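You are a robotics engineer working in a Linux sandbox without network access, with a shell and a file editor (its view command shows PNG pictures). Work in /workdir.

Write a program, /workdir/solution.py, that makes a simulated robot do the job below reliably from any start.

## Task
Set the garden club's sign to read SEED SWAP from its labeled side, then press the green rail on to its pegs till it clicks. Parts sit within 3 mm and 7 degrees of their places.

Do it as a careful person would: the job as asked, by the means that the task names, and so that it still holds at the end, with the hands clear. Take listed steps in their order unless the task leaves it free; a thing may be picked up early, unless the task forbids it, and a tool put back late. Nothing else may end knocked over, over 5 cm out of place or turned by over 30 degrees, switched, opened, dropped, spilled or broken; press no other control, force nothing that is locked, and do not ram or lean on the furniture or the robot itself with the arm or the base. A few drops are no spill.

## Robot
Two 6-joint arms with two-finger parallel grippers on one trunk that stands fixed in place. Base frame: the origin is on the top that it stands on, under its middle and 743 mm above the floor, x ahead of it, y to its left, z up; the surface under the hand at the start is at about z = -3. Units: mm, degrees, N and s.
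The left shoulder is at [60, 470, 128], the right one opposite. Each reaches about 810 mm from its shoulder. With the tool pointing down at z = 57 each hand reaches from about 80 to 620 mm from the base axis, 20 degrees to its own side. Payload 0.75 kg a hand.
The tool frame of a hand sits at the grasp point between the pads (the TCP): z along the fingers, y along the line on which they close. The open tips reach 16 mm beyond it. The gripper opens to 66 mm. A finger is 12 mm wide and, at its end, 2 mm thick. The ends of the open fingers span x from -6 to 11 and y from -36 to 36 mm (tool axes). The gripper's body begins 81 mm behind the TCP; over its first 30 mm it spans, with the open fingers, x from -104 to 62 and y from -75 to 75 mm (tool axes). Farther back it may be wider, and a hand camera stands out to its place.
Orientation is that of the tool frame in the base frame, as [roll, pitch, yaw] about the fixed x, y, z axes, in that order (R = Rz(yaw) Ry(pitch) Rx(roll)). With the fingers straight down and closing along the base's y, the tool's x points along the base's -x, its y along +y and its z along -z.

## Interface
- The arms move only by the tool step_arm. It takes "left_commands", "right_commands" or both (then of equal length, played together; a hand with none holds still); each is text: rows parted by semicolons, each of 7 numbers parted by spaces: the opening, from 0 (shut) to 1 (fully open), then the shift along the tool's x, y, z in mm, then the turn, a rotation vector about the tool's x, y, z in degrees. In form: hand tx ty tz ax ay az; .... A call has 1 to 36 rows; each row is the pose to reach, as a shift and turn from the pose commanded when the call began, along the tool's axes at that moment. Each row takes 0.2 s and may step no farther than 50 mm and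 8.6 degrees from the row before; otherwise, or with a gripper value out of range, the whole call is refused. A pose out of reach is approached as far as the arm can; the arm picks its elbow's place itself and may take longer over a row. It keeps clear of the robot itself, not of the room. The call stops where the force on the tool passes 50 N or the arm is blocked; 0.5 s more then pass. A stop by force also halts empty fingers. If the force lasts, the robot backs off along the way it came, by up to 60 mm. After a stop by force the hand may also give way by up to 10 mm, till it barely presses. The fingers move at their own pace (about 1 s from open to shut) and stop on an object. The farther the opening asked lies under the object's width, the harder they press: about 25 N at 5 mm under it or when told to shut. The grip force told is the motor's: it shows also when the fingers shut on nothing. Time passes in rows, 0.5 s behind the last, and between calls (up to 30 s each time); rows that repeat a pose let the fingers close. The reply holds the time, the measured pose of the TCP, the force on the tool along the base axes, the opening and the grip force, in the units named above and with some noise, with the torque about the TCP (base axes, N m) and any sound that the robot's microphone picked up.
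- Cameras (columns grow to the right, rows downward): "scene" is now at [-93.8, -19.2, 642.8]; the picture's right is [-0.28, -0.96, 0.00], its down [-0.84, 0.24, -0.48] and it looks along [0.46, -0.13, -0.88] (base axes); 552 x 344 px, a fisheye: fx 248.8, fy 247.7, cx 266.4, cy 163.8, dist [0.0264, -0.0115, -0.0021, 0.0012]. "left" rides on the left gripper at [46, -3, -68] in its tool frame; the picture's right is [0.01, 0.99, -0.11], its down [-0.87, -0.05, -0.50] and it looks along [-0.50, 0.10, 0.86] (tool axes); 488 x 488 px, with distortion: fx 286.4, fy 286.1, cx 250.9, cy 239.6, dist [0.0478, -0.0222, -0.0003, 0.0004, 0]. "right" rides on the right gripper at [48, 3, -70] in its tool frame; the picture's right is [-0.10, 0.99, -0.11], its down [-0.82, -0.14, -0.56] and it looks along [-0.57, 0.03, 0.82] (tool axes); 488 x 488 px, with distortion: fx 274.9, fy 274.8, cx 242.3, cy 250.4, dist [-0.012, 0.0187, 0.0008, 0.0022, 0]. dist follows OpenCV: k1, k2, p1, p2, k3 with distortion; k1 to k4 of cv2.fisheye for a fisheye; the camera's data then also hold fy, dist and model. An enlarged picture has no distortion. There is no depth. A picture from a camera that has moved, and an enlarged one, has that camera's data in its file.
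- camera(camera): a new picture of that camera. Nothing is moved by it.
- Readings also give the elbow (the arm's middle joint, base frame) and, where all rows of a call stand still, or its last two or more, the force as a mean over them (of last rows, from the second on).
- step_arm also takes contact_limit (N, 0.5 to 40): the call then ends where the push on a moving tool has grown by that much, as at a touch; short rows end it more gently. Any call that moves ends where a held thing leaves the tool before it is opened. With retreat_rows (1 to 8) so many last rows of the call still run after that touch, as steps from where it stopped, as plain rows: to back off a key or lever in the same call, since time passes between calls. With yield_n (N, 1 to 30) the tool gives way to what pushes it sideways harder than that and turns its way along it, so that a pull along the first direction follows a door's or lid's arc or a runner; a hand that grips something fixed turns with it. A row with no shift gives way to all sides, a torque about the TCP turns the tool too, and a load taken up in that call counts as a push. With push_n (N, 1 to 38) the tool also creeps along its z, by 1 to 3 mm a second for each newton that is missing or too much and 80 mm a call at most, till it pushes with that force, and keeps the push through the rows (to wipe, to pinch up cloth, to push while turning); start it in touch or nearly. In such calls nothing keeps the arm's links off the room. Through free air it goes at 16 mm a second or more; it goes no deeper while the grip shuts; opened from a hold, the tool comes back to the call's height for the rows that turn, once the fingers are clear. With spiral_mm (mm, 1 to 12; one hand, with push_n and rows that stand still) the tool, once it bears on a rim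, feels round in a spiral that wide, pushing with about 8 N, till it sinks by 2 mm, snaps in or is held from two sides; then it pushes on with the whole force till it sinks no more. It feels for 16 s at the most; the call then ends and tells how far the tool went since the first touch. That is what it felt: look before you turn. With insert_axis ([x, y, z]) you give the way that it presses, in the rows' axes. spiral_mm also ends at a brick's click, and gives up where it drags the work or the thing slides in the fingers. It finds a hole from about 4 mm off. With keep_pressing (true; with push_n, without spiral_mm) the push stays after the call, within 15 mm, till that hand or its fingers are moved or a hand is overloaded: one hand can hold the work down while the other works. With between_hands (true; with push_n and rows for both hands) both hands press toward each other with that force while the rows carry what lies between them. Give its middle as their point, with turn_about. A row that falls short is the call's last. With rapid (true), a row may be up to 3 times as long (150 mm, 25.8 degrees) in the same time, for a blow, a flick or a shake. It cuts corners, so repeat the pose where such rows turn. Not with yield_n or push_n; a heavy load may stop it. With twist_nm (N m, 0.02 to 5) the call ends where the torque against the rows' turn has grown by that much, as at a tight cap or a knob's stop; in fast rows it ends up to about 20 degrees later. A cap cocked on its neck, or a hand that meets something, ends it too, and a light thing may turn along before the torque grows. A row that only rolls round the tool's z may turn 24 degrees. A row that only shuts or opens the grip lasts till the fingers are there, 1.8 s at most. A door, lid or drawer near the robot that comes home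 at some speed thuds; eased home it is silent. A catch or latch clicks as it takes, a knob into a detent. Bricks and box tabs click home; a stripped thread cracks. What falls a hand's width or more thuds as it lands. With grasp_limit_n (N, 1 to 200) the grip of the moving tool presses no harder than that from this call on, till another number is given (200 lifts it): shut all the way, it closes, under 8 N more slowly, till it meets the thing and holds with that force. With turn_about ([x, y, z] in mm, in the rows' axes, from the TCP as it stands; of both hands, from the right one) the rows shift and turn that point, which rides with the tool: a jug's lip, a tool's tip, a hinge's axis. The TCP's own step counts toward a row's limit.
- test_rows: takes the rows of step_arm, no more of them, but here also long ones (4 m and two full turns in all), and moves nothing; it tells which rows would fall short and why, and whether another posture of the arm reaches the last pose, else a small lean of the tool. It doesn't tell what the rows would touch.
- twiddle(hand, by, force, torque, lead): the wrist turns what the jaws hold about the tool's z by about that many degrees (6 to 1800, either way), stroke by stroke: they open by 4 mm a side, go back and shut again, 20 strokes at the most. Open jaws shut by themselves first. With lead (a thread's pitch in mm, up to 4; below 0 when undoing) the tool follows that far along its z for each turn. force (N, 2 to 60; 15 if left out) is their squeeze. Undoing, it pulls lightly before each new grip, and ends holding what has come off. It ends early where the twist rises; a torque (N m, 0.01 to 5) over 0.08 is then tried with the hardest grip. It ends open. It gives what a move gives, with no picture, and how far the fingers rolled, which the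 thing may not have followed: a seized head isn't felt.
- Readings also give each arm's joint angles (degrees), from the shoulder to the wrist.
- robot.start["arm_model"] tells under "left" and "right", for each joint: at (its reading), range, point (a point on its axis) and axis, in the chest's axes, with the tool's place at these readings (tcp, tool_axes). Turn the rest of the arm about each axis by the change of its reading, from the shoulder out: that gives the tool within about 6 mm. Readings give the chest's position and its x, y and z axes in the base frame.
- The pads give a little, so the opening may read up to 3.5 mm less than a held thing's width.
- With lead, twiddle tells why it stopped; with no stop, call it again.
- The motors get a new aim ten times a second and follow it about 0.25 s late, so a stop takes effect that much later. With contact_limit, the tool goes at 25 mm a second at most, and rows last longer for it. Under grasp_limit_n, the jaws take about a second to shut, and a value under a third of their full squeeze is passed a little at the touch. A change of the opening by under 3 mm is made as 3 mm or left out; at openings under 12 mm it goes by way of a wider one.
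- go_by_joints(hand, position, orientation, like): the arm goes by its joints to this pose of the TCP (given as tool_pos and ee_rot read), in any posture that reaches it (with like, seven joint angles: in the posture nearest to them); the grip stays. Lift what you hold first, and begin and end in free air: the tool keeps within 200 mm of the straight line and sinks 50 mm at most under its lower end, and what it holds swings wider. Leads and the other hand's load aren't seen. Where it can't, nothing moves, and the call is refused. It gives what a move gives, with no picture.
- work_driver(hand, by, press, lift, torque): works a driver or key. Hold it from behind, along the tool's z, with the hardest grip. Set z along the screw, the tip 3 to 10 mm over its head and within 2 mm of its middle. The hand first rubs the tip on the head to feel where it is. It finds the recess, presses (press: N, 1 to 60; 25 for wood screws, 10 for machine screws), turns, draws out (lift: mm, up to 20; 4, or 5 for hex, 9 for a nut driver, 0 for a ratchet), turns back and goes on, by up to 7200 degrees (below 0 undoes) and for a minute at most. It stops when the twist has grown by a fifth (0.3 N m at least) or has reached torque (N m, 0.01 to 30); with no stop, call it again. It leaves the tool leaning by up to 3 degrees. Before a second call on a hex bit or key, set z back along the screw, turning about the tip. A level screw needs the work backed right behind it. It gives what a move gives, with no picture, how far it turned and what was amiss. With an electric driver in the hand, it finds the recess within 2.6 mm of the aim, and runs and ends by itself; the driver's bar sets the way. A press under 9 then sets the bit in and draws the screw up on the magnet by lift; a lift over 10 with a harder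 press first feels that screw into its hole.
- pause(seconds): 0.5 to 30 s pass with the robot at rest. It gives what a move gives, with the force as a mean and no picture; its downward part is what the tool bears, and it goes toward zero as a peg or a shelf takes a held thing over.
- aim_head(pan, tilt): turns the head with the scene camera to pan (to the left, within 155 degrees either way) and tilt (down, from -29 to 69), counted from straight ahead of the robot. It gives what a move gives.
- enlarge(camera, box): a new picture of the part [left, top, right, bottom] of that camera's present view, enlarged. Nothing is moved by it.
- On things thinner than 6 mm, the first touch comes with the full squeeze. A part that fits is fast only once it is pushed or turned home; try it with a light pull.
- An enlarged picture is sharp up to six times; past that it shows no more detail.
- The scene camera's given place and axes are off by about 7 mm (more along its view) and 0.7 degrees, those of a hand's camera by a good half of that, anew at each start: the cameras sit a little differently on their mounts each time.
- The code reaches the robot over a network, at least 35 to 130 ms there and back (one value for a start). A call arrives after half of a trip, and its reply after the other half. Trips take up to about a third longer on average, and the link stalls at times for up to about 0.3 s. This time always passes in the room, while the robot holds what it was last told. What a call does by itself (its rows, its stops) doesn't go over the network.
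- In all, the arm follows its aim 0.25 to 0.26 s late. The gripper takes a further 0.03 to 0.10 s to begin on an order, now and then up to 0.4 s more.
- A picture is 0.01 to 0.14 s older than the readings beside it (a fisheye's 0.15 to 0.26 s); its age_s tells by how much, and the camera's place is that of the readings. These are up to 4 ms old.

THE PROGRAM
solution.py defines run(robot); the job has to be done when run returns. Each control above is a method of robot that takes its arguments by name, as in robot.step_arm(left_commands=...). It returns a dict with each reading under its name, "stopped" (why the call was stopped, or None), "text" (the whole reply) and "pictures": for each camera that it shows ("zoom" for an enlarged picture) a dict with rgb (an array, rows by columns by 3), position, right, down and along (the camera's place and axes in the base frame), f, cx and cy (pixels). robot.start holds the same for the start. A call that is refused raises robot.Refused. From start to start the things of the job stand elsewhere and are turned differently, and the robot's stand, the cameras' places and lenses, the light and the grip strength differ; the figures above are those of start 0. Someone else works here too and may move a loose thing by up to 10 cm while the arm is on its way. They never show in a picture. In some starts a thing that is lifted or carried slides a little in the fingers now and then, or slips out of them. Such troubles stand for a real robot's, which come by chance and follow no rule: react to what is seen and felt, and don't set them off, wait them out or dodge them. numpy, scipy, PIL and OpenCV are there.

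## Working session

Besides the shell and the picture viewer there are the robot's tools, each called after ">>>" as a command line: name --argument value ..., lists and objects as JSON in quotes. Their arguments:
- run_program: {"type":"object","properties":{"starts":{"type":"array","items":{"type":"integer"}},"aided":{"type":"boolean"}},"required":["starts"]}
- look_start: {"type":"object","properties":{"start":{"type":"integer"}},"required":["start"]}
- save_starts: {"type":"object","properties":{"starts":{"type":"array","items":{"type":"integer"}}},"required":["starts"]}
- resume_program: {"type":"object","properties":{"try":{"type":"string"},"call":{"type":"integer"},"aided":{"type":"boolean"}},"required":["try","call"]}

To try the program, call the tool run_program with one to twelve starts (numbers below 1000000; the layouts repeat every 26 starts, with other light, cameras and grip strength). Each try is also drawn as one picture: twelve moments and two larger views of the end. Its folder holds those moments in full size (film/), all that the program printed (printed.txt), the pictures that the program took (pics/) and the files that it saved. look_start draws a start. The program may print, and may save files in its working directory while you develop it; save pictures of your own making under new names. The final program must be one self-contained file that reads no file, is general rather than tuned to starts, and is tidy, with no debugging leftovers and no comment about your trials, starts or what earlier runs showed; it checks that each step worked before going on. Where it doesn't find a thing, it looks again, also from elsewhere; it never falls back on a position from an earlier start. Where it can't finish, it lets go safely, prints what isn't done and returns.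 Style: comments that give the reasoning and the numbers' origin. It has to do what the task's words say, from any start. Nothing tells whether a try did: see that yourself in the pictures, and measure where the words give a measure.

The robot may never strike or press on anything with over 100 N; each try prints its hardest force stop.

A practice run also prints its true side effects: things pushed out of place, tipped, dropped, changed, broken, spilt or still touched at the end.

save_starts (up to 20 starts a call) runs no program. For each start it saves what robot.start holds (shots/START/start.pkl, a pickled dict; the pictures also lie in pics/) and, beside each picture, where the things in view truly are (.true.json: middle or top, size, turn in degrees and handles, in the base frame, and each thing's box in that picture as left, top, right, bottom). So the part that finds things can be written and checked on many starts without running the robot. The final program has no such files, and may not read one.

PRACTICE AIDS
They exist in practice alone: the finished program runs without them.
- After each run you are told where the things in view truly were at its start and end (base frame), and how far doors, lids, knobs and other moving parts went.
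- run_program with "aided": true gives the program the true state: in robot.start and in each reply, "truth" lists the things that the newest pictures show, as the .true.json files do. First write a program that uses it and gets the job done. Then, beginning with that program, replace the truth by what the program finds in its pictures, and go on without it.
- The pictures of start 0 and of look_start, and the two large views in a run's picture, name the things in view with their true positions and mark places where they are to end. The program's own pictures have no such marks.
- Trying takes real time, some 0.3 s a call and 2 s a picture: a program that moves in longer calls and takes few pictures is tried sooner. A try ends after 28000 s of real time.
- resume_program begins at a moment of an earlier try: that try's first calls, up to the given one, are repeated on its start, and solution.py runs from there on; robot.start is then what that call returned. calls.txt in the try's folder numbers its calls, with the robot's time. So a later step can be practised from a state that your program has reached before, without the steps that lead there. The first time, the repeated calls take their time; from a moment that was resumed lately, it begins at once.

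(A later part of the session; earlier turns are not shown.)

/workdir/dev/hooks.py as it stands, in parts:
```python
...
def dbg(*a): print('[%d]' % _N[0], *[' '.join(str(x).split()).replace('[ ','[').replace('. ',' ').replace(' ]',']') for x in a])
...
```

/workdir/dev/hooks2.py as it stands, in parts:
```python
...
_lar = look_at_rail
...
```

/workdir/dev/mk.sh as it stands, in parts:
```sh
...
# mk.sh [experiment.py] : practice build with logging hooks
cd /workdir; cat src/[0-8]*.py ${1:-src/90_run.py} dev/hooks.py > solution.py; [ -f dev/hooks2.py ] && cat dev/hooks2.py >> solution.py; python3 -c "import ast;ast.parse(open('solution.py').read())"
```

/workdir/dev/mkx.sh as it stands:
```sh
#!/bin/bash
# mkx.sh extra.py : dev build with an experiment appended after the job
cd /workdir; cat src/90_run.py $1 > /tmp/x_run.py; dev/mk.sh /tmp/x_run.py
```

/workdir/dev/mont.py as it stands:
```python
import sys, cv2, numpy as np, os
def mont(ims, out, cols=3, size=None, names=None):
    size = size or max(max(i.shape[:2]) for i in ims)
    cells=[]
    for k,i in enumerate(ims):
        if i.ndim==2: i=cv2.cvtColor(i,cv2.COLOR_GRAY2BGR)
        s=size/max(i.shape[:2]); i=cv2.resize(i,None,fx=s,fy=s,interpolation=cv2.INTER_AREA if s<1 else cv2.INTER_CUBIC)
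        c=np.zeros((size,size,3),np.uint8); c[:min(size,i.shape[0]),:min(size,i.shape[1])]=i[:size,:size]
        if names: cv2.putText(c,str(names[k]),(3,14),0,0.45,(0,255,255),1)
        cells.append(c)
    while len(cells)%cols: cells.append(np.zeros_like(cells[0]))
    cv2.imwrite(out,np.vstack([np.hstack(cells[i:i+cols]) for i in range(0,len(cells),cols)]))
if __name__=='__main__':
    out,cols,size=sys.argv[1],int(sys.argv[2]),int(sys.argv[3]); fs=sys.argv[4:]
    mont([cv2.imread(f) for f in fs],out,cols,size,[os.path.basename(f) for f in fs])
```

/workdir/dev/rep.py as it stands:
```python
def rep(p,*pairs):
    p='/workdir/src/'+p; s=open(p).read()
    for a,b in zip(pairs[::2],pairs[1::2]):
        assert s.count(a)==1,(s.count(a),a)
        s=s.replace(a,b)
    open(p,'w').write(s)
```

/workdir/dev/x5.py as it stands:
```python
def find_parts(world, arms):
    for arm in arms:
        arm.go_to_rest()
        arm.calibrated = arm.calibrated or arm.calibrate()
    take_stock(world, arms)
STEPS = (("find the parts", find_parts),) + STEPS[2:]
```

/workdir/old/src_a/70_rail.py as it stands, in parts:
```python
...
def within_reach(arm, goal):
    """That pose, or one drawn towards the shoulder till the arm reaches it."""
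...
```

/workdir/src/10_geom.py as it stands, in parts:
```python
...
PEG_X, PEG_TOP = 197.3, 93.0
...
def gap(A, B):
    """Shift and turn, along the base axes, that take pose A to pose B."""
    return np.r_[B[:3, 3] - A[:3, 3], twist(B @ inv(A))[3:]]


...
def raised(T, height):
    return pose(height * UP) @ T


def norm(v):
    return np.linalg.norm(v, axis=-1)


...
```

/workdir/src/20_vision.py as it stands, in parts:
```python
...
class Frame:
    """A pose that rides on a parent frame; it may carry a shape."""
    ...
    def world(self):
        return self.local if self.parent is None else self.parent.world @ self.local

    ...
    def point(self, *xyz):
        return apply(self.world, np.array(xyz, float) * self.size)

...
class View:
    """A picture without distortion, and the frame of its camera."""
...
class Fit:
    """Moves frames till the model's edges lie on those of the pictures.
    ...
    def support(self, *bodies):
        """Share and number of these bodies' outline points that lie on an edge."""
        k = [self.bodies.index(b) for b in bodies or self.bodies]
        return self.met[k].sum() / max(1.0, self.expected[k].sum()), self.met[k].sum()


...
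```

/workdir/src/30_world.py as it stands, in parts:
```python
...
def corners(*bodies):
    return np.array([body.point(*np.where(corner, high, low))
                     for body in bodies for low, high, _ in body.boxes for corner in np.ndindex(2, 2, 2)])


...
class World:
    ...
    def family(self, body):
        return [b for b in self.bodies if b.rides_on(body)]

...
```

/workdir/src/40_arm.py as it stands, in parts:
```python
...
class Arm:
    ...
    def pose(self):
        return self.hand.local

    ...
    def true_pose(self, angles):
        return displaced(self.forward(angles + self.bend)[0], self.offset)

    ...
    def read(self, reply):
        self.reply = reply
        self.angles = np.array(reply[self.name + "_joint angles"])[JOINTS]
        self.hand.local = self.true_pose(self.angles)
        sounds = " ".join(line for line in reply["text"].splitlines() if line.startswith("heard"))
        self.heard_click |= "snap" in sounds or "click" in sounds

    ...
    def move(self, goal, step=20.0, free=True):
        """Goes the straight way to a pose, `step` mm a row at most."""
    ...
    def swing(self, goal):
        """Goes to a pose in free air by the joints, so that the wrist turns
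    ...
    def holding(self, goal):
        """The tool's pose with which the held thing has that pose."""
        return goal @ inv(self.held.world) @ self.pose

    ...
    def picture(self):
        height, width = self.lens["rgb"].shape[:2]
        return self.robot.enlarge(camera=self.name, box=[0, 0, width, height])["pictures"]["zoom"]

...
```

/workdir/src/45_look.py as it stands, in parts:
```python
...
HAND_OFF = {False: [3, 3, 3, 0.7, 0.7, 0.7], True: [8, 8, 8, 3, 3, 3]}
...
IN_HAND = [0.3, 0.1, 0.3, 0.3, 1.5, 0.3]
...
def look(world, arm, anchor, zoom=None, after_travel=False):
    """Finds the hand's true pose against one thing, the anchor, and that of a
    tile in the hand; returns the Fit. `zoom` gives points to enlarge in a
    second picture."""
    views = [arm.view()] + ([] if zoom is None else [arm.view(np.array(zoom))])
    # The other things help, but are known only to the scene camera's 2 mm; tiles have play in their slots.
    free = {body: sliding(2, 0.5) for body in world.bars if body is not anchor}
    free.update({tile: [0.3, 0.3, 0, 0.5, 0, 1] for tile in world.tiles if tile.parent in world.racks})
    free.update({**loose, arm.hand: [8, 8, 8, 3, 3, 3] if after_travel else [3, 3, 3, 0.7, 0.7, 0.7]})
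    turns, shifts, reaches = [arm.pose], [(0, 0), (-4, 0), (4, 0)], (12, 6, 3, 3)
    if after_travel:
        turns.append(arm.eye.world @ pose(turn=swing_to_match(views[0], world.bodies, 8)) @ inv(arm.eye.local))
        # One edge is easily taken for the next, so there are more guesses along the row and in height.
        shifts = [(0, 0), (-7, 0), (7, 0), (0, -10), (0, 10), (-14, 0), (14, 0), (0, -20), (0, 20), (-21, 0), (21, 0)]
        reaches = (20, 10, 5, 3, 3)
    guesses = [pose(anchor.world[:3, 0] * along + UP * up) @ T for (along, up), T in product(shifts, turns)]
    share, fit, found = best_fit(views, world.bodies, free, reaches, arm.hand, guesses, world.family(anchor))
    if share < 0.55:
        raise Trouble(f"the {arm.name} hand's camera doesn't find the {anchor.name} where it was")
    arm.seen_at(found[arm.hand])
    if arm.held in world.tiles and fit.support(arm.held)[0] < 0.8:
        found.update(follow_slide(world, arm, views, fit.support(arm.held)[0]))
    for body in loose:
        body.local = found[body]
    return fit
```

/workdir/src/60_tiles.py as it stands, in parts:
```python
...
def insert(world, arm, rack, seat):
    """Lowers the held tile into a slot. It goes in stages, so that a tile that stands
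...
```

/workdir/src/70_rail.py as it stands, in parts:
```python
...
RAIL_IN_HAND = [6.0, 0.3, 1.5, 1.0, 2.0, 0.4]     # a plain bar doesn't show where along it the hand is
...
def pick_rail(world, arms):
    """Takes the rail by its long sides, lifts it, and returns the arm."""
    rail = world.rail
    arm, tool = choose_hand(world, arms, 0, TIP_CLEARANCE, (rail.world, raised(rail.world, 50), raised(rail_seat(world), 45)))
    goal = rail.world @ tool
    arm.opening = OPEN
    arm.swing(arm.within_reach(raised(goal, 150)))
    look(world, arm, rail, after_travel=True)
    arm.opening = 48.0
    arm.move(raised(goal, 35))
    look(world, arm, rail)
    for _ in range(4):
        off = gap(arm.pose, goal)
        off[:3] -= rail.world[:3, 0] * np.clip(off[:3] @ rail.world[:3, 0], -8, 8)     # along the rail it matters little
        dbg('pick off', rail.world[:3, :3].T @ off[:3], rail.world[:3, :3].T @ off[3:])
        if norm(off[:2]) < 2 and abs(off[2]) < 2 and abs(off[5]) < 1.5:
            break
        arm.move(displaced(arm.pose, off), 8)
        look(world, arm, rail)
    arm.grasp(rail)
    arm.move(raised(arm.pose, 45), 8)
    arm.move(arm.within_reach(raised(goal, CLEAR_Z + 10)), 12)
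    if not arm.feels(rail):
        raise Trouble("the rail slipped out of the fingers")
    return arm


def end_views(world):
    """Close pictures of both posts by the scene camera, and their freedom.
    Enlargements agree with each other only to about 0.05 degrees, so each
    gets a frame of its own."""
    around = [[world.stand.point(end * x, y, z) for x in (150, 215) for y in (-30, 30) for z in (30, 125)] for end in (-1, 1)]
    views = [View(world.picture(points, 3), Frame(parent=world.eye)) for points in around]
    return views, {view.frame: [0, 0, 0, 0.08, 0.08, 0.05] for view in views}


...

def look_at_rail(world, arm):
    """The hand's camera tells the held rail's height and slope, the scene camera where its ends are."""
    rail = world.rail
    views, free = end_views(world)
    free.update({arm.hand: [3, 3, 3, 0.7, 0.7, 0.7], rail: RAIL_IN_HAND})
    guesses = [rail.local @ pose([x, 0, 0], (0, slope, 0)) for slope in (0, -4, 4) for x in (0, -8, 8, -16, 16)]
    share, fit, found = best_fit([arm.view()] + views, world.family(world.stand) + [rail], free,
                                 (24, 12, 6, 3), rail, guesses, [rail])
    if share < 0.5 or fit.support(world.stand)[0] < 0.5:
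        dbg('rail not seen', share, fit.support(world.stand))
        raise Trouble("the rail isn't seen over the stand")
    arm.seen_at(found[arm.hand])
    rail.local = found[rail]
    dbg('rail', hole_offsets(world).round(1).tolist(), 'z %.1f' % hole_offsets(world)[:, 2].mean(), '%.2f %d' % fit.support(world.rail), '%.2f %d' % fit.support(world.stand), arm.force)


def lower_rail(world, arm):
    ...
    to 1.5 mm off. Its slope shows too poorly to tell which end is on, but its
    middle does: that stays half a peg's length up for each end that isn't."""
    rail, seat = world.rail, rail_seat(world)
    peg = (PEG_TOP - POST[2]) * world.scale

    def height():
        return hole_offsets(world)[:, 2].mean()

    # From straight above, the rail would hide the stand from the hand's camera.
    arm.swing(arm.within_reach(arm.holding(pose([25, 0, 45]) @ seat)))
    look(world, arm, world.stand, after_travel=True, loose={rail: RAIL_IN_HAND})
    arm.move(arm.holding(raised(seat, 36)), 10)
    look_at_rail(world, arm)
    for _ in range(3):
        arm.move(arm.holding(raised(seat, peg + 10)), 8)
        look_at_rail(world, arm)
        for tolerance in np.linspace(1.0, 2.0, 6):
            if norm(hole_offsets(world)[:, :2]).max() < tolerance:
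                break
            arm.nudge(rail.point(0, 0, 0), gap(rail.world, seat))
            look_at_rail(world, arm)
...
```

```bash
cd /workdir && cat src/60_tiles.py src/50_plan.py src/25_letters.py
```

```text
# ------------------------------------------------------------- moving a tile
def draw_out(arm, tile):
    """Shuts the fingers on a tile and lifts it just clear of its slot."""
    rack = tile.parent
    arm.grasp(tile)
    rack.tiles[tile.slot], tile.read = None, False
    arm.lift(tile.point(0, 0, 0), 20)


def pick(world, arm, source, side, lean):
    """Takes a tile by its faces and raises it over everything else."""
    rack, slot = source
    tile = rack.tiles[slot]
    goal = grip_pose(source, side, lean)
    arm.opening = OPEN
    arm.swing(raised(goal, carrying_height(rack)))
    look(world, arm, rack, after_travel=True)
    arm.opening = 30.0
    arm.move(raised(goal, 42))      # the fingertips are now 15 mm over the tile
    if look(world, arm, rack).support(tile)[0] < 0.4:
        raise Trouble("a tile isn't in its slot")
    arm.move(goal, 10)
    for _ in range(4):
        look(world, arm, rack)
        off = gap(arm.pose, goal)
        dbg('pick off', rack.world[:3, :3].T @ off[:3], rack.world[:3, :3].T @ off[3:])
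        # Off its middle the fingers would push the light holder aside.
        if abs(off[:3] @ rack.world[:3, 1]) < 1 and norm(off[:2]) < 3 and abs(off[5]) < 1:
            break
        arm.nudge(arm.pose[:3, 3], off)
    draw_out(arm, tile)
    arm.move(raised(goal, carrying_height(rack)), 15)
    if not arm.feels(tile):
        raise Trouble("a tile slipped out of the fingers")


def pass_neighbours(world, arm, rack, seat):
    """Brings the held tile's foot down between the tops of its neighbours, which leave 4 mm on either side."""
    tile, top = arm.held, raised(seat, TILE[2] * rack.size)
    for _ in range(5):
        arm.move(arm.holding(raised(top, 12)))
        look(world, arm, rack)
        dbg('mid', twist(inv(top) @ tile.world))
        if norm(gap(tile.world, top)[:2]) < 3:
            arm.move(arm.holding(raised(top, -15)), 7, free=False)
            look(world, arm, rack)
            dbg('between', twist(inv(top) @ tile.world))
            if gap(tile.world, top)[2] > 8:
                return
    raise Trouble("a tile doesn't pass between its neighbours")


def hover(world, arm, rack, mouth, zoom):
    """Brings the held tile's foot to some 5 mm over a slot's mouth. The mouth's
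    bevel catches a foot up to 1.3 mm off, and going down adds some 0.6 mm."""
    tile = arm.held
    for tolerance in np.linspace(0.6, 1.3, 8):
        look(world, arm, rack, zoom)
        x, y, z, roll, pitch, yaw = twist(inv(mouth) @ tile.world)
        dbg('low', twist(inv(mouth) @ tile.world))
        if z > 12 or np.hypot(roll, pitch) > 2.5:
            arm.move(arm.holding(raised(mouth, 6)), 6)
        elif z < 2:
            arm.lift(tile.point(0, 0, 0), 5 - z)
        elif max(abs(x), abs(y) + abs(np.radians(yaw)) * TILE[0] / 2) > tolerance:
            arm.nudge(tile.point(0, 0, 0), gap(tile.world, mouth))
        else:
            return True
    return False


def insert(world, arm, rack, seat):
    """Lowers the held tile into a slot. It goes in stages, so that a tile that stands
    on the rim is pressed only lightly; it is then rubbed in, or lifted and aimed anew."""
    tile, mouth = arm.held, raised(seat, (rack.dims[2] - rack.floor) * rack.size)
    zoom = [apply(mouth, [x, y, 0]) for x in (-30, 30) for y in (-15, 15)]

    def depth():
        return mouth[2, 3] - tile.world[2, 3]

    def is_inside(least):
        look(world, arm, rack, zoom)
        dbg('sunk', least, twist(inv(mouth) @ tile.world), arm.force)
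        return depth() > least and arm.force[2] < 12      # friction alone shows up to 5 N

    def enters():
        arm.lift(tile.point(0, 0, 0), depth() - 5.5)
        if is_inside(2.5):
            return True
        dbg('RUB')
        arm.rub(gap(tile.world, raised(mouth, -4.5)) * [1, 1, 1, 0, 0, 1])
        return is_inside(1.5)

    arm.move(arm.holding(raised(mouth, 6)), 10)
    for _ in range(6):
        if hover(world, arm, rack, mouth, zoom):
            free_height = arm.pose[2, 3]
            if enters():
                arm.lift(tile.point(0, 0, 0), depth() - 10)
                if is_inside(6.5):
                    arm.lift(tile.point(0, 0, 0), gap(tile.world, seat)[2] - 0.5)
                    return
            dbg('MISSED')
            arm.lift(tile.point(0, 0, 0), max(free_height - arm.pose[2, 3], 5))
    raise Trouble("a tile doesn't go into its slot")


def is_seated(world, arm, tile):
    """Whether a tile that was let go stands upright; it can jam in its slot at about 5 degrees."""
    views, seat = look(world, arm, tile.parent, corners(tile)).views, tile.local
    guesses = [seat @ pose([0, 0, abs(tilt) / 3], (0, tilt, 0)) for tilt in (0, -5, 5)]
    share, _, found = best_fit(views, world.bodies, {tile: [0.5, 0.5, 0.3, 1, 1, 1]}, (12, 6, 3), tile, guesses, [tile])
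    tile.local = found[tile]
    dbg('seated', twist(inv(seat) @ tile.local), '%.2f' % share)
    return share > 0.35 and abs(twist(inv(seat) @ tile.local)[4]) < 3


def place(world, arm, target, turned):
    """Carries the held tile to a slot and lets it go once it is inside."""
    rack, slot = target
    tile = arm.held
    seat = rack.world @ rack.seat(slot, turned)
    arm.swing(arm.holding(raised(seat, carrying_height(rack))))
    look(world, arm, rack, after_travel=True)
    pass_neighbours(world, arm, rack, seat)
    for _ in range(3):
        insert(world, arm, rack, seat)
        arm.release()
        rack.take(tile, slot, turned)
        if is_seated(world, arm, tile):
            arm.rise()
            return
        draw_out(arm, tile)
    raise Trouble("a tile doesn't settle in its slot")


def put_away(world, arm):
    """Puts the held tile into the nearest free slot, a holder's if there is one."""
    tile = arm.held
    options = []
    for rack in world.racks:
        for slot, turned in product(range(len(rack.slots)), (False, True)):
            goal = arm.holding(rack.world @ rack.seat(slot, turned))
            if not rack.tiles[slot] and arm.reaches(goal) and arm.reaches(raised(goal, carrying_height(rack))):
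                options.append((rack.is_stand, norm(gap(arm.pose, goal)), Place(rack, slot), turned))
    if not options:
        raise Trouble("no free slot is within reach")
    place(world, arm, *min(options, key=lambda option: option[:2])[2:])


# ------------------------------------------------------- which tile goes when
GRIP_DEPTH = 10.0      # pads' middle under a tile's top: the fingers cover its upper 27 mm
CLEAR_Z = 120.0        # what is carried passes 25 mm over the pegs
LEANS = {0: 0.0, 12: 0.05, -12: 0.6, 22: 2.2}     # lean of the hand in the tile's plane, and its cost

Place = namedtuple("Place", "rack slot")
# A side is +1 or -1: where along the rack's x the hand's camera is.
Move = namedtuple("Move", "arm lean source source_side target target_side")


def grip_pose(place, side, lean):
    """The tool's pose while it holds, by its faces, a tile that sits in a place."""
    rack, slot = place
    grip = pose([0, 0, TILE[2] * rack.size - GRIP_DEPTH]) @ pointing_down(90 - 90 * side, lean) @ pose(-PAD)
    return rack.world @ rack.seat(slot) @ grip


def carrying_height(rack):
    """How far a tile has to rise from its seat to pass over everything."""
    return CLEAR_Z - TOP_Z - rack.floor * rack.size


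def sees_foot(arm, lean):
    """Whether the hand's camera, as it sits, shows the slot's end ahead of a held tile."""
    end = apply(inv(pointing_down(0, lean) @ pose(-PAD) @ arm.eye.local), [TILE[0] / 2 + 5, 0, GRIP_DEPTH - TILE[2]])
    return end[1] / end[2] * arm.lens["f"] + arm.lens["cy"] > 5


class Planner:
    """Neither arm reaches everywhere, nor with its hand both ways round, so
    a tile may have to be put down in a free slot and be taken anew. A state
    tells for each tile its place's number and whether it faces backwards."""

    def __init__(self, world, arms):
        self.tiles = [tile for tile in world.tiles if tile.parent in world.racks]
        self.places = [Place(rack, slot) for rack in world.racks for slot in range(len(rack.slots))]
        self.moves = [[] for _ in self.places]      # from each place: target, whether it turns the tile, cost, move
        for arm, (lean, cost) in product(arms, LEANS.items()):
            cost += 0 if sees_foot(arm, lean) else 3
            grips = [(k, side) for (k, place), side in product(enumerate(self.places), (1, -1))
                     if all(arm.reaches(raised(grip_pose(place, side, lean), z)) for z in (carrying_height(place.rack), 0))]
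            for (a, side_a), (b, side_b) in product(grips, grips):
                move = Move(arm, lean, self.places[a], side_a, self.places[b], side_b)
                half_turn = side_a * side_b * (move.source.rack.world[:3, 0] @ move.target.rack.world[:3, 0]) < 0
                self.moves[a].append((b, side_a != side_b, 1 + cost + 0.05 * half_turn, move))
        # Least cost between any two positions of one tile, were all slots free.
        self.distance = np.full((len(self.places), 2) * 2, 1e3)
        for a, turned in np.ndindex(self.distance.shape[:2]):
            for b, turns, cost, _ in self.moves[a] + [(a, False, 0, None)]:
                self.distance[a, turned, b, turned ^ turns] = min(cost, self.distance[a, turned, b, turned ^ turns])
        for k, turned in np.ndindex(self.distance.shape[:2]):
            self.distance = np.minimum(self.distance, self.distance[..., k, turned, None, None] + self.distance[k, turned])
        # Tiles of one letter may go to either of its slots; spare ones end where they began.
        self.groups = [([i for i, tile in enumerate(self.tiles) if tile.letter == letter],
                        tuple((slot, 0) for slot in range(len(TEXT)) if TEXT[slot] == letter)) for letter in sorted(set(TEXT))]
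        self.groups += [([i], ((self.places.index(tile.home[:2]), int(tile.home[2])),))
                        for i, tile in enumerate(self.tiles) if tile.letter not in set(TEXT)]

    def plan(self, width=250):
        """The cheapest moves that a beam search finds."""
        @lru_cache(None)
        def left_for(positions, goals):
            return min(sum(float(self.distance[p + g]) for p, g in zip(chosen, goals))
                       for chosen in permutations(positions, len(goals)))

        def left(state, groups):
            return sum(left_for(tuple(state[i] for i in members), goals) for members, goals in groups)

        start = tuple((self.places.index((tile.parent, tile.slot)), int(tile.turned)) for tile in self.tiles)
        beam = [(0.0, left(start, self.groups), start, [])]
        for _ in range(30):
            found = {}
            for spent, to_go, state, moves in beam:
                if to_go < 0.5:
                    return moves
                for group in self.groups:
                    others = to_go - left(state, [group])
                    for i in group[0]:
                        for after, cost, move in self.steps(state, i):
                            if spent + cost < found.get(after, (np.inf,))[0]:
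                                found[after] = (spent + cost, others + left(after, [group]), after, moves + [move])
            beam = sorted(found.values(), key=lambda entry: entry[0] + 1.2 * entry[1])[:width]
        raise Trouble("the arms can't bring every tile to its slot")

    def steps(self, state, i):
        source, turned = state[i]
        taken = {place for place, _ in state} - {source}
        for target, turns, cost, move in self.moves[source]:
            if target not in taken:
                # Within a word, a neighbour on the camera's side hides the slot's end.
                beside = target + move.target_side
                hidden = target < len(TEXT) and beside in taken and beside // 4 == target // 4
                yield state[:i] + ((target, turned ^ turns),) + state[i + 1:], cost + 0.4 * hidden, move


# ------------------------------------------------------------------ reading
# The tiles' typeface in cells of 1.5 mm. B and R are here so that they are
# not taken for a D, E or P.
LETTERS = "ABDEPRSW"
TYPEFACE = """
....####.... .#######.... .#######.... ..########.. .########... .#######.... ...#####.... .##.....##....###.
....####.... .#########.. .#########.. ..########.. .#########.. .#########.. ..########.. .###....###...###.
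....####.... .##########. .##########. ..########.. .##########. .#########.. .#########.. .###...####...###.
....####.... .###...####. .###...####. ..###....... .###...####. .###...####. .###...####. .###...####...###.
...######... .###....###. .###....###. ..###....... .###....###. .###....###. .###...####. .###...####...###.
...######... .###....###. .###....###. ..###....... .###....###. .###....###. .###....###. ..###..####..###..
...######... .###....###. .###....###. ..###....... .###....###. .###....###. .####....... ..###..#####.###..
...######... .###...####. .###....###. ..####...... .###...####. .###...####. .#####...... ..###.######.###..
..#######... .#########.. .###....###. ..#######... .##########. .#########.. ..#####..... ..###.######.###..
..####.###.. .#########.. .###....###. ..#######... .#########.. .#########.. ...#####.... ..###.##########..
..###..###.. .##########. .###....###. ..#######... .########... .########... ....#####... ..#######.######..
..###..###.. .###...####. .###....###. ..####...... .####....... .###..###... .....#####.. ...#####..#####...
..########.. .###....###. .###....###. ..###....... .###........ .###..###... ......#####. ...#####..#####...
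.##########. .###....###. .###....###. ..###....... .###........ .###..####.. ..##...####. ...#####..#####...
.##########. .###....###. .###....###. ..###....... .###........ .###...###.. .###....###. ...#####..#####...
.####..####. .###....###. .###....###. ..###....... .###........ .###...###.. .###....###. ...#####...####...
.###....###. .###....###. .###...####. ..####...... .###........ .###...####. .####..####. ...####....####...
.###....###. .##########. .#########.. ..########.. .###........ .###...####. ..#########. ....###....###....
####....#### .#########.. .#########.. ..########.. .###........ .###....###. ..########.. ....###....###....
.##.....#### .########... .#######.... ..########.. .###........ .###....###. ....#####... ....###.....##....
"""
CELL = 1.5
LETTER_MIDDLE = 38.7      # its height on a tile


def glyph(letter):
    """A letter's ink, 24 by 20 cells, blurred like a picture of it."""
    ink = np.array([[c == "#" for c in row] for row in TYPEFACE.split()[LETTERS.index(letter)::len(LETTERS)]])
    margin = (20 - ink.shape[1]) // 2
    return cv2.GaussianBlur(np.pad(ink * 1.0, ((2, 2), (margin, margin))), (0, 0), 0.7)


def in_sight(view, bodies, points):
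    rays = points - view.eye
    free = cast(bodies, view.eye, rays / norm(rays)[:, None])[0] > norm(rays) - 0.5
    return free & view.shows(view.project(points)[0])


def read_face(view, bodies, tile, back):
    """How well a face's likeliest letter matches (0 to 1), and that letter.
    A blank or hidden face matches none."""
    down, across = np.mgrid[-11.5:12, -9.5:10].reshape(2, -1) * CELL
    face = tile.world @ pose(turn=(0, 0, 180 * back))
    cells = np.c_[across, np.full(len(down), -TILE[1] / 2), LETTER_MIDDLE - down]
    if in_sight(view, bodies, apply(face, cells * tile.size)).mean() < 0.97:
        return 0.0, None
    shifts = np.array([[x, 0, z] for x in np.arange(-2.25, 2.3, 0.75) for z in np.arange(-3.75, 3.8, 0.75)])
    red = view.colours(apply(face, (cells + shifts[:, None]) * tile.size))[..., 0]     # green ink is darkest in red
    ink = 1 - red / red.mean(1, keepdims=True)
    glyphs = np.array([glyph(letter).ravel() for letter in LETTERS])
    glyphs = (glyphs - glyphs.mean(1, keepdims=True)) / glyphs.std(1, keepdims=True)
    # A letter's contrast is about 0.35; the 0.08 keeps faint shading from matching.
    match = (ink @ glyphs.T / len(down) / np.hypot(ink.std(1, keepdims=True), 0.08)).max(0)
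    return match.max(), LETTERS[match.argmax()]


def label_greenness(view, bodies, stand, back):
    """How much greener the middle of a side of the stand is than the wood
    next to it: the label is green and 150 mm long. None if that is hidden."""
    x, z = np.mgrid[-140:141:4, 10:20:2].reshape(2, -1)
    points = apply(stand.world, np.c_[x, np.full(len(x), STAND[1] / 2 * (1 if back else -1)), z] * stand.size)
    seen, green = in_sight(view, bodies, points), tints(view.colours(points))[2]
    middle, ends = seen & (np.abs(x) < 65), seen & (np.abs(x) > 85)
    if min(middle.sum(), ends.sum()) < 25:
        return None
    return np.median(green[middle]) - np.median(green[ends])
```

```bash
cd /workdir && python3 - <<'EOF'
import sys; sys.path.insert(0,'dev')
from rep import rep
rep('45_look.py',
'''    free.update({**loose, arm.hand: [8, 8, 8, 3, 3, 3] if after_travel else [3, 3, 3, 0.7, 0.7, 0.7]})
''','''    free.update({arm.pads: IN_HAND, arm.hand: HAND_OFF[after_travel]})
''',
'''    if arm.held in world.tiles and fit.support(arm.held)[0] < 0.8:''','''    if arm.held and fit.support(arm.held)[0] < 0.8:''',
'''    for body in loose:
        body.local = found[body]
''','''    arm.pads.local = found[arm.pads]
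''')
rep('70_rail.py',
'''def look_at_rail(world, arm):''','''def look_at_rail(world, arm, after_travel=False):''',
'''    rail = world.rail
    views, free = end_views(world)
    free.update({arm.hand: [3, 3, 3, 0.7, 0.7, 0.7], rail: RAIL_IN_HAND})
''','''    rail = world.rail
    loose = {arm.hand: HAND_OFF[after_travel], rail: RAIL_IN_HAND}
    if after_travel:      # it may be too far off for the close pictures
        Fit([View(world.picture(corners(rail), 20), world.eye)], [rail], loose, (30, 30, 12, 6, 3))
    views, free = end_views(world)
''',
'''world.family(world.stand) + [rail], free,
''','''world.family(world.stand) + [rail], {**free, **loose},
''',
'''    # From straight above, the rail would hide the stand from the hand's camera.
    arm.swing(arm.within_reach(arm.holding(pose([25, 0, 45]) @ seat)))
    look(world, arm, world.stand, after_travel=True, loose={rail: RAIL_IN_HAND})
    arm.move(arm.holding(raised(seat, 36)), 10)
''','''    arm.swing(arm.holding(raised(seat, 45)))
    look_at_rail(world, arm, after_travel=True)
    arm.move(arm.holding(raised(seat, 34)), 10)
''',
'''    around = [[world.stand.point(end * x, y, z) for x in (150, 215) for y in (-30, 30) for z in (30, 125)] for end in (-1, 1)]
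    views = [View(world.picture(points, 3), Frame(parent=world.eye)) for points in around]
''','''    views, tips = [], corners(world.rail)
    for end in (-1, 1):
        post = [world.stand.point(end * x, y, z) for x in (150, 215) for y in (-30, 30) for z in (30, 125)]
        around = np.vstack([post, tips[norm(tips - post[0]) < PEG_X]])
        views.append(View(world.picture(around, 3), Frame(parent=world.eye)))
''',
'''    """Close pictures of both posts by the scene camera, and their freedom.
    Enlargements agree with each other only to about 0.05 degrees, so each
    gets a frame of its own."""''','''    """Close pictures of each post with its end of the rail, by the scene camera,
    and their freedom. Enlargements agree with each other only to about 0.05
    degrees, so each gets a frame of its own."""''')
s=open('dev/hooks2.py').read()
s=s.replace('''def look_at_rail(world, arm):
    _lar(world, arm); dbg(''','''def look_at_rail(world, arm, **k):
    T0 = arm.pose; _lar(world, arm, **k)
    if k: dbg('jump', gap(T0, arm.pose).round(1))
    dbg(''')
open('dev/hooks2.py','w').write(s)
open('dev/x6.py','w').write(open('dev/x5.py').read()+'''
_lr = lower_rail
def lower_rail(world, arm):
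    rng = np.random.default_rng(int(abs(world.rail.world[0,3])*1000))
    e = rng.uniform(-1, 1, 6) * [16, 16, 6, 3, 3, 3]; e[2] = -abs(e[2]); dbg('INJECT', e)
    arm.offset = arm.offset + e; arm.hand.local = arm.true_pose(arm.angles)
    _lr(world, arm)
''')
EOF
dev/mkx.sh dev/x6.py; sed -n 50,85p src/70_rail.py
```

```text
    arm.move(arm.within_reach(raised(goal, CLEAR_Z + 10)), 12)
    if not arm.feels(rail):
        raise Trouble("the rail slipped out of the fingers")
    return arm


def end_views(world):
    """Close pictures of each post with its end of the rail, by the scene camera,
    and their freedom. Enlargements agree with each other only to about 0.05
    degrees, so each gets a frame of its own."""
    views, tips = [], corners(world.rail)
    for end in (-1, 1):
        post = [world.stand.point(end * x, y, z) for x in (150, 215) for y in (-30, 30) for z in (30, 125)]
        around = np.vstack([post, tips[norm(tips - post[0]) < PEG_X]])
        views.append(View(world.picture(around, 3), Frame(parent=world.eye)))
    return views, {view.frame: [0, 0, 0, 0.08, 0.08, 0.05] for view in views}


def hole_offsets(world):
    """Where the lower ends of the two holes are, counted from the feet of their pegs."""
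    holes = np.array([[-PEG_X, 0, 0], [PEG_X, 0, 0]]) * world.scale
    return apply(inv(rail_seat(world)) @ world.rail.world, holes) - holes


def look_at_rail(world, arm, after_travel=False):
    """The hand's camera tells the held rail's height and slope, the scene camera where its ends are."""
    rail = world.rail
    loose = {arm.hand: HAND_OFF[after_travel], rail: RAIL_IN_HAND}
    if after_travel:      # it may be too far off for the close pictures
        Fit([View(world.picture(corners(rail), 20), world.eye)], [rail], loose, (30, 30, 12, 6, 3))
    views, free = end_views(world)
    guesses = [rail.local @ pose([x, 0, 0], (0, slope, 0)) for slope in (0, -4, 4) for x in (0, -8, 8, -16, 16)]
    share, fit, found = best_fit([arm.view()] + views, world.family(world.stand) + [rail], {**free, **loose},
                                 (24, 12, 6, 3), rail, guesses, [rail])
    if share < 0.5 or fit.support(world.stand)[0] < 0.5:
        dbg('rail not seen', share, fit.support(world.stand))
```

>>> run_program --starts '[37,52,53,54,55,58]' --aided true

```text
start 37: the program ran to its end; ended at 83 s after 71 calls; force stops 0; side effects: none; picture: runs/019_start37/film.png
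truly, at the start (base frame, mm): sign stand middle [162.0, -11.0, 38.0], turned 101.0 degrees; letter p tile middle [386.0, 362.0, 31.0], turned 70.0 degrees; letter e tile middle [339.0, -169.0, 31.0], turned 78.0 degrees; letter s tile middle [318.0, -275.0, 31.0], turned -102.0 degrees; letter w tile middle [368.0, 311.0, 31.0], turned -112.0 degrees; letter d tile middle [313.0, 157.0, 31.0], turned 71.0 degrees; letter s tile middle [359.0, -62.0, 31.0], turned -101.0 degrees; letter a tile middle [329.0, -222.0, 31.0], turned 79.0 degrees; letter e tile middle [331.0, 209.0, 31.0], turned -112.0 degrees; top rail middle [458.0, -93.0, 1.0], turned 86.0 degrees; letter b tile middle [349.0, 260.0, 31.0], turned -110.0 degrees; letter holder middle [349.0, 260.0, 2.0], turned -110.0 degrees; letter r tile middle [349.0, -115.0, 31.0], turned -101.0 degrees; letter holder middle [339.0, -169.0, 2.0], turned -101.0 degrees
truly, at the end (base frame, mm): sign stand middle [162.0, -11.0, 38.0], turned 101.0 degrees; letter p tile middle [386.0, 362.0, 31.0], turned 70.0 degrees; letter e tile middle [339.0, -169.0, 31.0], turned 78.0 degrees; letter s tile middle [318.0, -275.0, 31.0], turned -102.0 degrees; letter w tile middle [368.0, 311.0, 31.0], turned -112.0 degrees; letter d tile middle [313.0, 157.0, 31.0], turned 71.0 degrees; letter s tile middle [359.0, -62.0, 31.0], turned -101.0 degrees; letter a tile middle [329.0, -222.0, 31.0], turned 79.0 degrees; letter e tile middle [331.0, 209.0, 31.0], turned -112.0 degrees; top rail middle [162.0, -11.0, 80.0], turned 101.0 degrees; letter b tile middle [349.0, 260.0, 31.0], turned -110.0 degrees; letter holder middle [349.0, 260.0, 2.0], turned -110.0 degrees; letter holder middle [339.0, -169.0, 2.0], turned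 -101.0 degrees
                                                                                                                                                                                                                                                                                                                                                                                                                                                                                                                                                                                                                                                                                                                                                                                                                                                                                                                                                                                                                                                                                                                                                                                                                                                                                                                                                                                                                                                                                                                                                                                                                                                                                                                                                                                                                                                                                                                                                                                                                                                                                                                                                                                                                                                                                                                                                                                                                                                                                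                                                                                                                  .

start 52: the program ran to its end; ended at 89 s after 77 calls; force stops 0; side effects: none; picture: runs/019_start52/film.png
truly, at the start (base frame, mm): sign stand middle [150.0, 81.0, 46.0], turned -96.0 degrees; letter p tile middle [261.0, 293.0, 40.0], turned 93.0 degrees; letter e tile middle [264.0, 234.0, 40.0], turned 93.0 degrees; letter s tile middle [245.0, -260.0, 40.0], turned 98.0 degrees; letter w tile middle [225.0, -84.0, 40.0], turned -82.0 degrees; letter d tile middle [251.0, -319.0, 40.0], turned 96.0 degrees; letter s tile middle [238.0, -201.0, 40.0], turned 96.0 degrees; letter a tile middle [274.0, 57.0, 40.0], turned -88.0 degrees; letter e tile middle [271.0, 116.0, 40.0], turned 92.0 degrees; top rail middle [397.0, -52.0, 7.0], turned -90.0 degrees; letter b tile middle [267.0, 175.0, 40.0], turned -87.0 degrees; letter r tile middle [232.0, -143.0, 40.0], turned -84.0 degrees; letter holder middle [267.0, 175.0, 8.0], turned -87.0 degrees; letter holder middle [238.0, -201.0, 8.0], turned -84.0 degrees
truly, at the end (base frame, mm): sign stand middle [150.0, 82.0, 46.0], turned -96.0 degrees; letter p tile middle [261.0, 293.0, 40.0], turned 93.0 degrees; letter e tile middle [264.0, 234.0, 40.0], turned 93.0 degrees; letter s tile middle [245.0, -260.0, 40.0], turned 98.0 degrees; letter w tile middle [225.0, -84.0, 40.0], turned -82.0 degrees; letter d tile middle [251.0, -319.0, 40.0], turned 96.0 degrees; letter s tile middle [238.0, -201.0, 40.0], turned 96.0 degrees; letter a tile middle [274.0, 57.0, 40.0], turned -88.0 degrees; letter e tile middle [271.0, 116.0, 40.0], turned 92.0 degrees;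 top rail middle [150.0, 82.0, 93.0], turned -95.0 degrees; letter holder middle [238.0, -201.0, 8.0], turned -84.0 degrees; letter b tile middle [267.0, 175.0, 40.0], turned -87.0 degrees; letter holder middle [267.0, 175.0, 8.0], turned -87.0 degrees; letter r tile middle [232.0, -143.0, 40.0], turned -84.0 degrees
                                                                                                                                                                                                                                                                                                                                                                                                                                                                                                                                                                                                                                                                                                                                                                                                                                                                                                                                                                                                                                                                                                                                                                                                                                                                                                                                                                                                                                                                                                                                                                                                                                                                                                                                                                                                                                                                                                                                                                                                                                                                                                                                                                 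                                                                                                                                                                                                                                                                                                                                                                                                                                 .

start 53: the program ran to its end; ended at 64 s after 65 calls; force stops 0; side effects: none; picture: runs/019_start53/film.png
truly, at the start (base frame, mm): sign stand middle [239.0, -270.0, 41.0], turned -86.0 degrees; letter p tile middle [348.0, -260.0, 35.0], turned 93.0 degrees; letter e tile middle [257.0, 109.0, 35.0], turned 95.0 degrees; letter s tile middle [356.0, -366.0, 35.0], turned 93.0 degrees; letter w tile middle [242.0, 267.0, 35.0], turned -85.0 degrees; letter d tile middle [262.0, 57.0, 35.0], turned -84.0 degrees; letter s tile middle [341.0, -155.0, 35.0], turned 94.0 degrees; letter a tile middle [352.0, -313.0, 35.0], turned 94.0 degrees; letter e tile middle [247.0, 215.0, 35.0], turned 96.0 degrees; top rail middle [478.0, -162.0, 6.0], turned 101.0 degrees; letter b tile middle [252.0, 162.0, 35.0], turned -85.0 degrees; letter holder middle [252.0, 162.0, 7.0], turned -85.0 degrees; letter r tile middle [344.0, -208.0, 35.0], turned -86.0 degrees; letter holder middle [348.0, -260.0, 7.0], turned -86.0 degrees
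truly, at the end (base frame, mm): sign stand middle [239.0, -270.0, 41.0], turned -86.0 degrees; letter p tile middle [348.0, -260.0, 35.0], turned 93.0 degrees; letter e tile middle [257.0, 109.0, 35.0], turned 95.0 degrees; letter s tile middle [356.0, -366.0, 35.0], turned 93.0 degrees; letter w tile middle [242.0, 267.0, 35.0], turned -85.0 degrees; letter d tile middle [262.0, 57.0, 35.0], turned -84.0 degrees; letter s tile middle [341.0, -155.0, 35.0], turned 94.0 degrees; letter a tile middle [352.0, -313.0, 35.0], turned 94.0 degrees; letter e tile middle [247.0, 215.0, 35.0], turned 96.0 degrees; top rail middle [239.0, -270.0, 82.0], turned 94.0 degrees; letter holder middle [348.0, -260.0, 7.0], turned -86.0 degrees; letter r tile middle [344.0, -208.0, 35.0], turned -86.0 degrees; letter b tile middle [252.0, 162.0, 35.0], turned -85.0 degrees; letter holder middle [252.0, 162.0, 7.0], turned -85.0 degrees
                                                                                                                                                                                                                                                                                                                                                                                                                                                                                                                                                                                                                                                                                                                                                                                                                                                                                                                                                                                                                                                                                                                                                                                                                                                                                                                                                                                                                                                                                                                         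                                                                                                                                                                                                                                                                                                                                                                                                                                                                                                                                                                                                                                                                                                                                                                                                                                                                                                                                                                                                                                                                         .

start 54: the program ran to its end; ended at 95 s after 86 calls; force stops 0; side effects: none; picture: runs/019_start54/film.png
truly, at the start (base frame, mm): sign stand middle [147.0, -14.0, 37.0], turned -87.0 degrees; letter p tile middle [295.0, 168.0, 30.0], turned -87.0 degrees; letter e tile middle [300.0, -111.0, 30.0], turned 104.0 degrees; letter s tile middle [299.0, 113.0, 30.0], turned -86.0 degrees; letter w tile middle [282.0, 331.0, 30.0], turned 92.0 degrees; letter d tile middle [340.0, -269.0, 30.0], turned -76.0 degrees; letter s tile middle [353.0, -322.0, 30.0], turned 103.0 degrees; letter a tile middle [287.0, 276.0, 30.0], turned -86.0 degrees; letter e tile middle [327.0, -217.0, 30.0], turned -76.0 degrees; top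 rail middle [402.0, -80.0, 0.0], turned 99.0 degrees; letter b tile middle [291.0, 222.0, 30.0], turned -86.0 degrees; letter r tile middle [313.0, -164.0, 30.0], turned -76.0 degrees; letter holder middle [327.0, -217.0, 1.0], turned -76.0 degrees; letter holder middle [291.0, 222.0, 1.0], turned -86.0 degrees
truly, at the end (base frame, mm): sign stand middle [146.0, -13.0, 37.0], turned -87.0 degrees; letter p tile middle [295.0, 168.0, 30.0], turned -87.0 degrees; letter e tile middle [300.0, -111.0, 30.0], turned 104.0 degrees; letter s tile middle [299.0, 113.0, 30.0], turned -86.0 degrees; letter w tile middle [282.0, 331.0, 30.0], turned 92.0 degrees; letter d tile middle [340.0, -269.0, 30.0], turned -76.0 degrees; letter s tile middle [353.0, -322.0, 30.0], turned 103.0 degrees; letter a tile middle [287.0, 276.0, 30.0], turned -86.0 degrees; letter e tile middle [327.0, -217.0, 30.0], turned -76.0 degrees; top rail middle [146.0, -13.0, 79.0], turned 93.0 degrees; letter b tile middle [291.0, 222.0, 30.0], turned -86.0 degrees; letter holder middle [291.0, 222.0, 1.0], turned -86.0 degrees; letter holder middle [327.0, -217.0, 1.0], turned -76.0 degrees; letter r tile middle [313.0, -164.0, 30.0], turned -76.0 degrees
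                                                                                                                                                                                                                                                                                                                                                                                                                                                                                                                                                                                                                                                                                                                                                                                                                                                                                                                                                                                                                                                                                                                                                                                                                                                                                                                                                                                                                                                                                                                                                                                                                                                                                                                                                                                                                                                                                                                                                                                                                                                                                                                                                                                                                                                                                                                                                                                                                                                                                                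                                                                                                  .

start 55: the program ran to its end; ended at 64 s after 64 calls; force stops 0; side effects: none; picture: runs/019_start55/film.png
truly, at the start (base frame, mm): sign stand middle [171.0, -80.0, 36.0], turned 78.0 degrees; letter p tile middle [328.0, 86.0, 30.0], turned -88.0 degrees; letter e tile middle [283.0, -222.0, 30.0], turned -94.0 degrees; letter s tile middle [271.0, -328.0, 30.0], turned 86.0 degrees; letter w tile middle [321.0, 247.0, 30.0], turned 92.0 degrees; letter d tile middle [323.0, 193.0, 30.0], turned 90.0 degrees; letter s tile middle [330.0, 32.0, 30.0], turned -90.0 degrees; letter a tile middle [295.0, -115.0, 30.0], turned 84.0 degrees; letter e tile middle [277.0, -275.0, 30.0], turned 82.0 degrees; top rail middle [398.0, -56.0, 0.0], turned 85.0 degrees; letter b tile middle [325.0, 140.0, 30.0], turned -88.0 degrees; letter holder middle [325.0, 140.0, 1.0], turned -88.0 degrees; letter r tile middle [289.0, -168.0, 30.0], turned -96.0 degrees; letter holder middle [283.0, -222.0, 1.0], turned -96.0 degrees
truly, at the end (base frame, mm): sign stand middle [171.0, -80.0, 36.0], turned 78.0 degrees; letter p tile middle [328.0, 86.0, 30.0], turned -88.0 degrees; letter e tile middle [283.0, -222.0, 30.0], turned -94.0 degrees; letter s tile middle [271.0, -328.0, 30.0], turned 86.0 degrees; letter w tile middle [321.0, 247.0, 30.0], turned 92.0 degrees; letter d tile middle [323.0, 193.0, 30.0], turned 90.0 degrees; letter s tile middle [330.0, 32.0, 30.0], turned -90.0 degrees; letter a tile middle [295.0, -115.0, 30.0], turned 84.0 degrees; letter e tile middle [277.0, -275.0, 30.0], turned 82.0 degrees; top rail middle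 [171.0, -80.0, 78.0], turned 78.0 degrees; letter holder middle [283.0, -222.0, 1.0], turned -96.0 degrees; letter r tile middle [289.0, -168.0, 30.0], turned -96.0 degrees; letter b tile middle [325.0, 140.0, 30.0], turned -88.0 degrees; letter holder middle [325.0, 140.0, 1.0], turned -88.0 degrees
                                                                                                                                                                                                                                                                                                                                                                                                                                                                                                                                                                                                                                                                                                                                                                                                                                                                                                                                                                                                                                                                                                                                                                                                                                                                                                                                                                                                                                                                                                                                                                                                                                                                                                                                                                                                                                                                                                                                                                                                                                                                                                                                                                                 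                                                                                                                                                                                                                                                                                                                                                                                                                 .

start 58: the program ran to its end; ended at 133 s after 84 calls; force stops 0; side effects: none; picture: runs/019_start58/film.png
truly, at the start (base frame, mm): sign stand middle [174.0, 27.0, 43.0], turned -84.0 degrees; letter p tile middle [343.0, -36.0, 36.0], turned -105.0 degrees; letter e tile middle [350.0, 290.0, 36.0], turned 76.0 degrees; letter s tile middle [283.0, -268.0, 36.0], turned -105.0 degrees; letter w tile middle [313.0, -152.0, 36.0], turned -105.0 degrees; letter d tile middle [298.0, -210.0, 36.0], turned 76.0 degrees; letter s tile middle [306.0, 115.0, 36.0], turned -104.0 degrees; letter a tile middle [321.0, 173.0, 36.0], turned 76.0 degrees; letter e tile middle [364.0, 348.0, 36.0], turned 76.0 degrees; top rail middle [495.0, 0.0, 3.0], turned -125.0 degrees; letter r tile middle [328.0, -94.0, 36.0], turned -104.0 degrees; letter holder middle [313.0, -152.0, 4.0], turned -104.0 degrees; letter b tile middle [335.0, 231.0, 36.0], turned -104.0 degrees; letter holder middle [335.0, 231.0, 4.0], turned -104.0 degrees
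truly, at the end (base frame, mm): sign stand middle [174.0, 27.0, 43.0], turned -84.0 degrees; letter p tile middle [343.0, -36.0, 36.0], turned -105.0 degrees; letter e tile middle [350.0, 290.0, 36.0], turned 76.0 degrees; letter s tile middle [283.0, -268.0, 36.0], turned -105.0 degrees; letter w tile middle [313.0, -152.0, 36.0], turned -105.0 degrees; letter d tile middle [298.0, -210.0, 36.0], turned 76.0 degrees; letter s tile middle [306.0, 115.0, 36.0], turned -104.0 degrees; letter a tile middle [321.0, 173.0, 36.0], turned 76.0 degrees; letter e tile middle [364.0, 348.0, 36.0], turned 76.0 degrees; top rail middle [495.0, 0.0, 3.0], turned -125.0 degrees; letter b tile middle [335.0, 231.0, 36.0], turned -104.0 degrees; letter holder middle [335.0, 231.0, 4.0], turned -104.0 degrees; letter holder middle [313.0, -152.0, 4.0], turned -104.0 degrees
                                                                                                                                                                                                                                                                                                                                                                                                                                                                                                                                                                                                                                                                                                                                                                                                                                                                                                                                                                                                                                                                                                                                                                                                                                                                                                                                                                                                                                                                                                                                                                                      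                                                                                                                                                                                                                                                                                                                                                                                                                                                                                                                                                                                                                                                                                                                                                                                                                                                                                                                                                                                                            .
```

```bash
cd /workdir && for r in runs/019_start*; do echo == $r; grep -A4 INJECT $r/printed.txt | cut -c1-160; done; grep -v warmth runs/019_start58/printed.txt | cut -c1-200
```

```text
== runs/019_start37
[20] INJECT [10.27 3.18 -0.97 2.82 -2.02 1.09]
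[25] rail [[0.0, 2.8, 36.2], [-0.3, -5.2, 50.3]] z 43.3 1.00 90 1.00 156 [1.5 6.8 -1.8]
[25] jump [-0.1 1 0.5 -3 1.5 -1.2]
[25]  true x 0.2 y 4.4 -2.5 z 43.6 slope 8.3 stand [162.0, -11.0, 101.0]
[29] rail [[0.2, 0.7, 33.9], [0.2, 1.4, 33.3]] z 33.6 1.00 90 1.00 149 [-0.1 -1.9 -3.8]
== runs/019_start52
[20] INJECT [-4.86 -4.61 -4.22 2.39 -0.03 0.15]
[25] rail [[-5.8, 5.0, 48.0], [-6.2, 7.4, 65.0]] z 56.5 0.94 95 0.96 135 [-3.6 -20.1 -7.8]
[25] jump [7.8 3 5.3 -2.6 0.6 -0.1]
[25]  true x -6.6 y 1.9 8.8 z 57.8 slope 9.0 stand [150.0, 81.0, -96.0]
[29] rail [[-1.5, -0.6, 27.5], [-1.5, -0.3, 30.0]] z 28.7 0.94 93 0.96 112 [2.1 15.9 1.4]
== runs/019_start53
[20] INJECT [11.66 9.64 -3.82 2.74 -1.13 -1.47]
[25] rail [[9.1, -19.9, 47.5], [8.6, -8.4, 63.5]] z 55.5 0.96 93 0.91 171 [2.5 3 -1]
[25] jump [-13.9 -8.1 10 -2.6 1.6 1.6]
[25]  true x 9.1 y -20.5 -6.8 z 55.0 slope 9.5 stand [239.0, -270.0, -86.0]
[29] rail [[0.0, -0.8, 31.7], [0.0, -0.1, 34.0]] z 32.8 0.99 95 0.95 161 [-2.4 -2.4 -2.3]
== runs/019_start54
[20] INJECT [-4.92 -13.1 -3.99 1.65 -2.43 -2.89]
[25] rail [[-14.5, -7.3, 43.9], [-15.2, 12.8, 56.0]] z 49.9 0.99 89 1.00 132 [-0.4 -2 -4.7]
[25] jump [3.6 13.7 6.6 -2 2 3.1]
[25]  true x -14.9 y -7.5 13.1 z 48.4 slope 7.8 stand [147.0, -14.0, -87.0]
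[29] rail [[-0.6, 0.6, 31.8], [-0.7, 3.7, 31.4]] z 31.6 1.00 91 1.00 141 [3.5 12.8 0.3]
== runs/019_start55
[20] INJECT [-7.77 9.38 -0.31 -1.17 2.28 0.4]
[25] rail [[3.8, 17.1, 47.1], [3.7, 13.2, 36.9]] z 42.0 1.00 87 0.98 167 [0.6 3.8 -0.3]
[25] jump [12.4 -8 -2.9 1.2 -3 -0.4]
[25]  true x -4.1 y -10.7 -17.6 z 43.0 slope 6.4 stand [171.0, -80.0, 78.0]
[29] rail [[0.5, 0.1, 33.7], [0.5, 0.0, 34.6]] z 34.1 1.00 88 0.98 133 [-1.5 -2 -3.4]
== runs/019_start58
[11] rail grip right 0 1 24
[13] look r [-11 3.4 10.1 2.6 1.6 0.8] 1.00 19 x1
[15] LOOK FAILED the right hand's camera doesn't find the rail where it was [0.0, 0.0, 0.0]
Trying to put the rail on: the right hand's camera doesn't find the rail where it was
[24] rail grip right 0 1 24
[26] look r [-11.9 3 10.7 2.7 1.5 0.9] 1.00 20 x1
[28] LOOK FAILED the right hand's camera doesn't find the rail where it was [0.0, 0.0, 0.0]
Trying to put the rail on: the right hand's camera doesn't find the rail where it was
[37] rail grip right 0 1 24
[39] look r [-7.1 -1.5 11.5 4.2 3.3 0.9] 1.00 18 x2
[41] LOOK FAILED the right hand's camera doesn't find the rail where it was [0.0, 0.0, 0.0]
Trying to put the rail on: the right hand's camera doesn't find the rail where it was
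[50] rail grip right 0 1 24
[52] look r [-10.1 2 -0.5 4.3 0.6 1.1] 0.99 18 x1
[54] LOOK FAILED the right hand's camera doesn't find the rail where it was [0.0, 0.0, 0.05]
Trying to put the rail on: the right hand's camera doesn't find the rail where it was
[63] rail grip right 0 1 24
[65] look r [-10.1 4.7 11.7 2.6 1.7 0.8] 1.00 19 x1
[67] LOOK FAILED the right hand's camera doesn't find the rail where it was [0.0, 0.0, 0.0]
Trying to put the rail on: the right hand's camera doesn't find the rail where it was
[76] rail grip right 0 1 24
[78] look r [-11.1 4.1 10.6 2.6 1.6 0.8] 1.00 20 x1
[80] LOOK FAILED the right hand's camera doesn't find the rail where it was [0.0, 0.0, 0.04]
Trying to put the rail on: the right hand's camera doesn't find the rail where it was
Not done: put the rail on, press the rail home
cpu 17 s                                                                                                                                                                                                
```

```bash
cd /workdir && ls runs/019_start58/film | head -20; python3 dev/mont.py /tmp/m.png 3 520 runs/019_start58/fit_{013,015,039,041,052,054}.jpg
```

```text
00_0s.png
01_6s.png
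02_20s.png
03_26s.png
04_42s.png
05_56s.png
06_69s.png
07_85s.png
08_99s.png
09_106s.png
10_120s.png
11_133s.png
```

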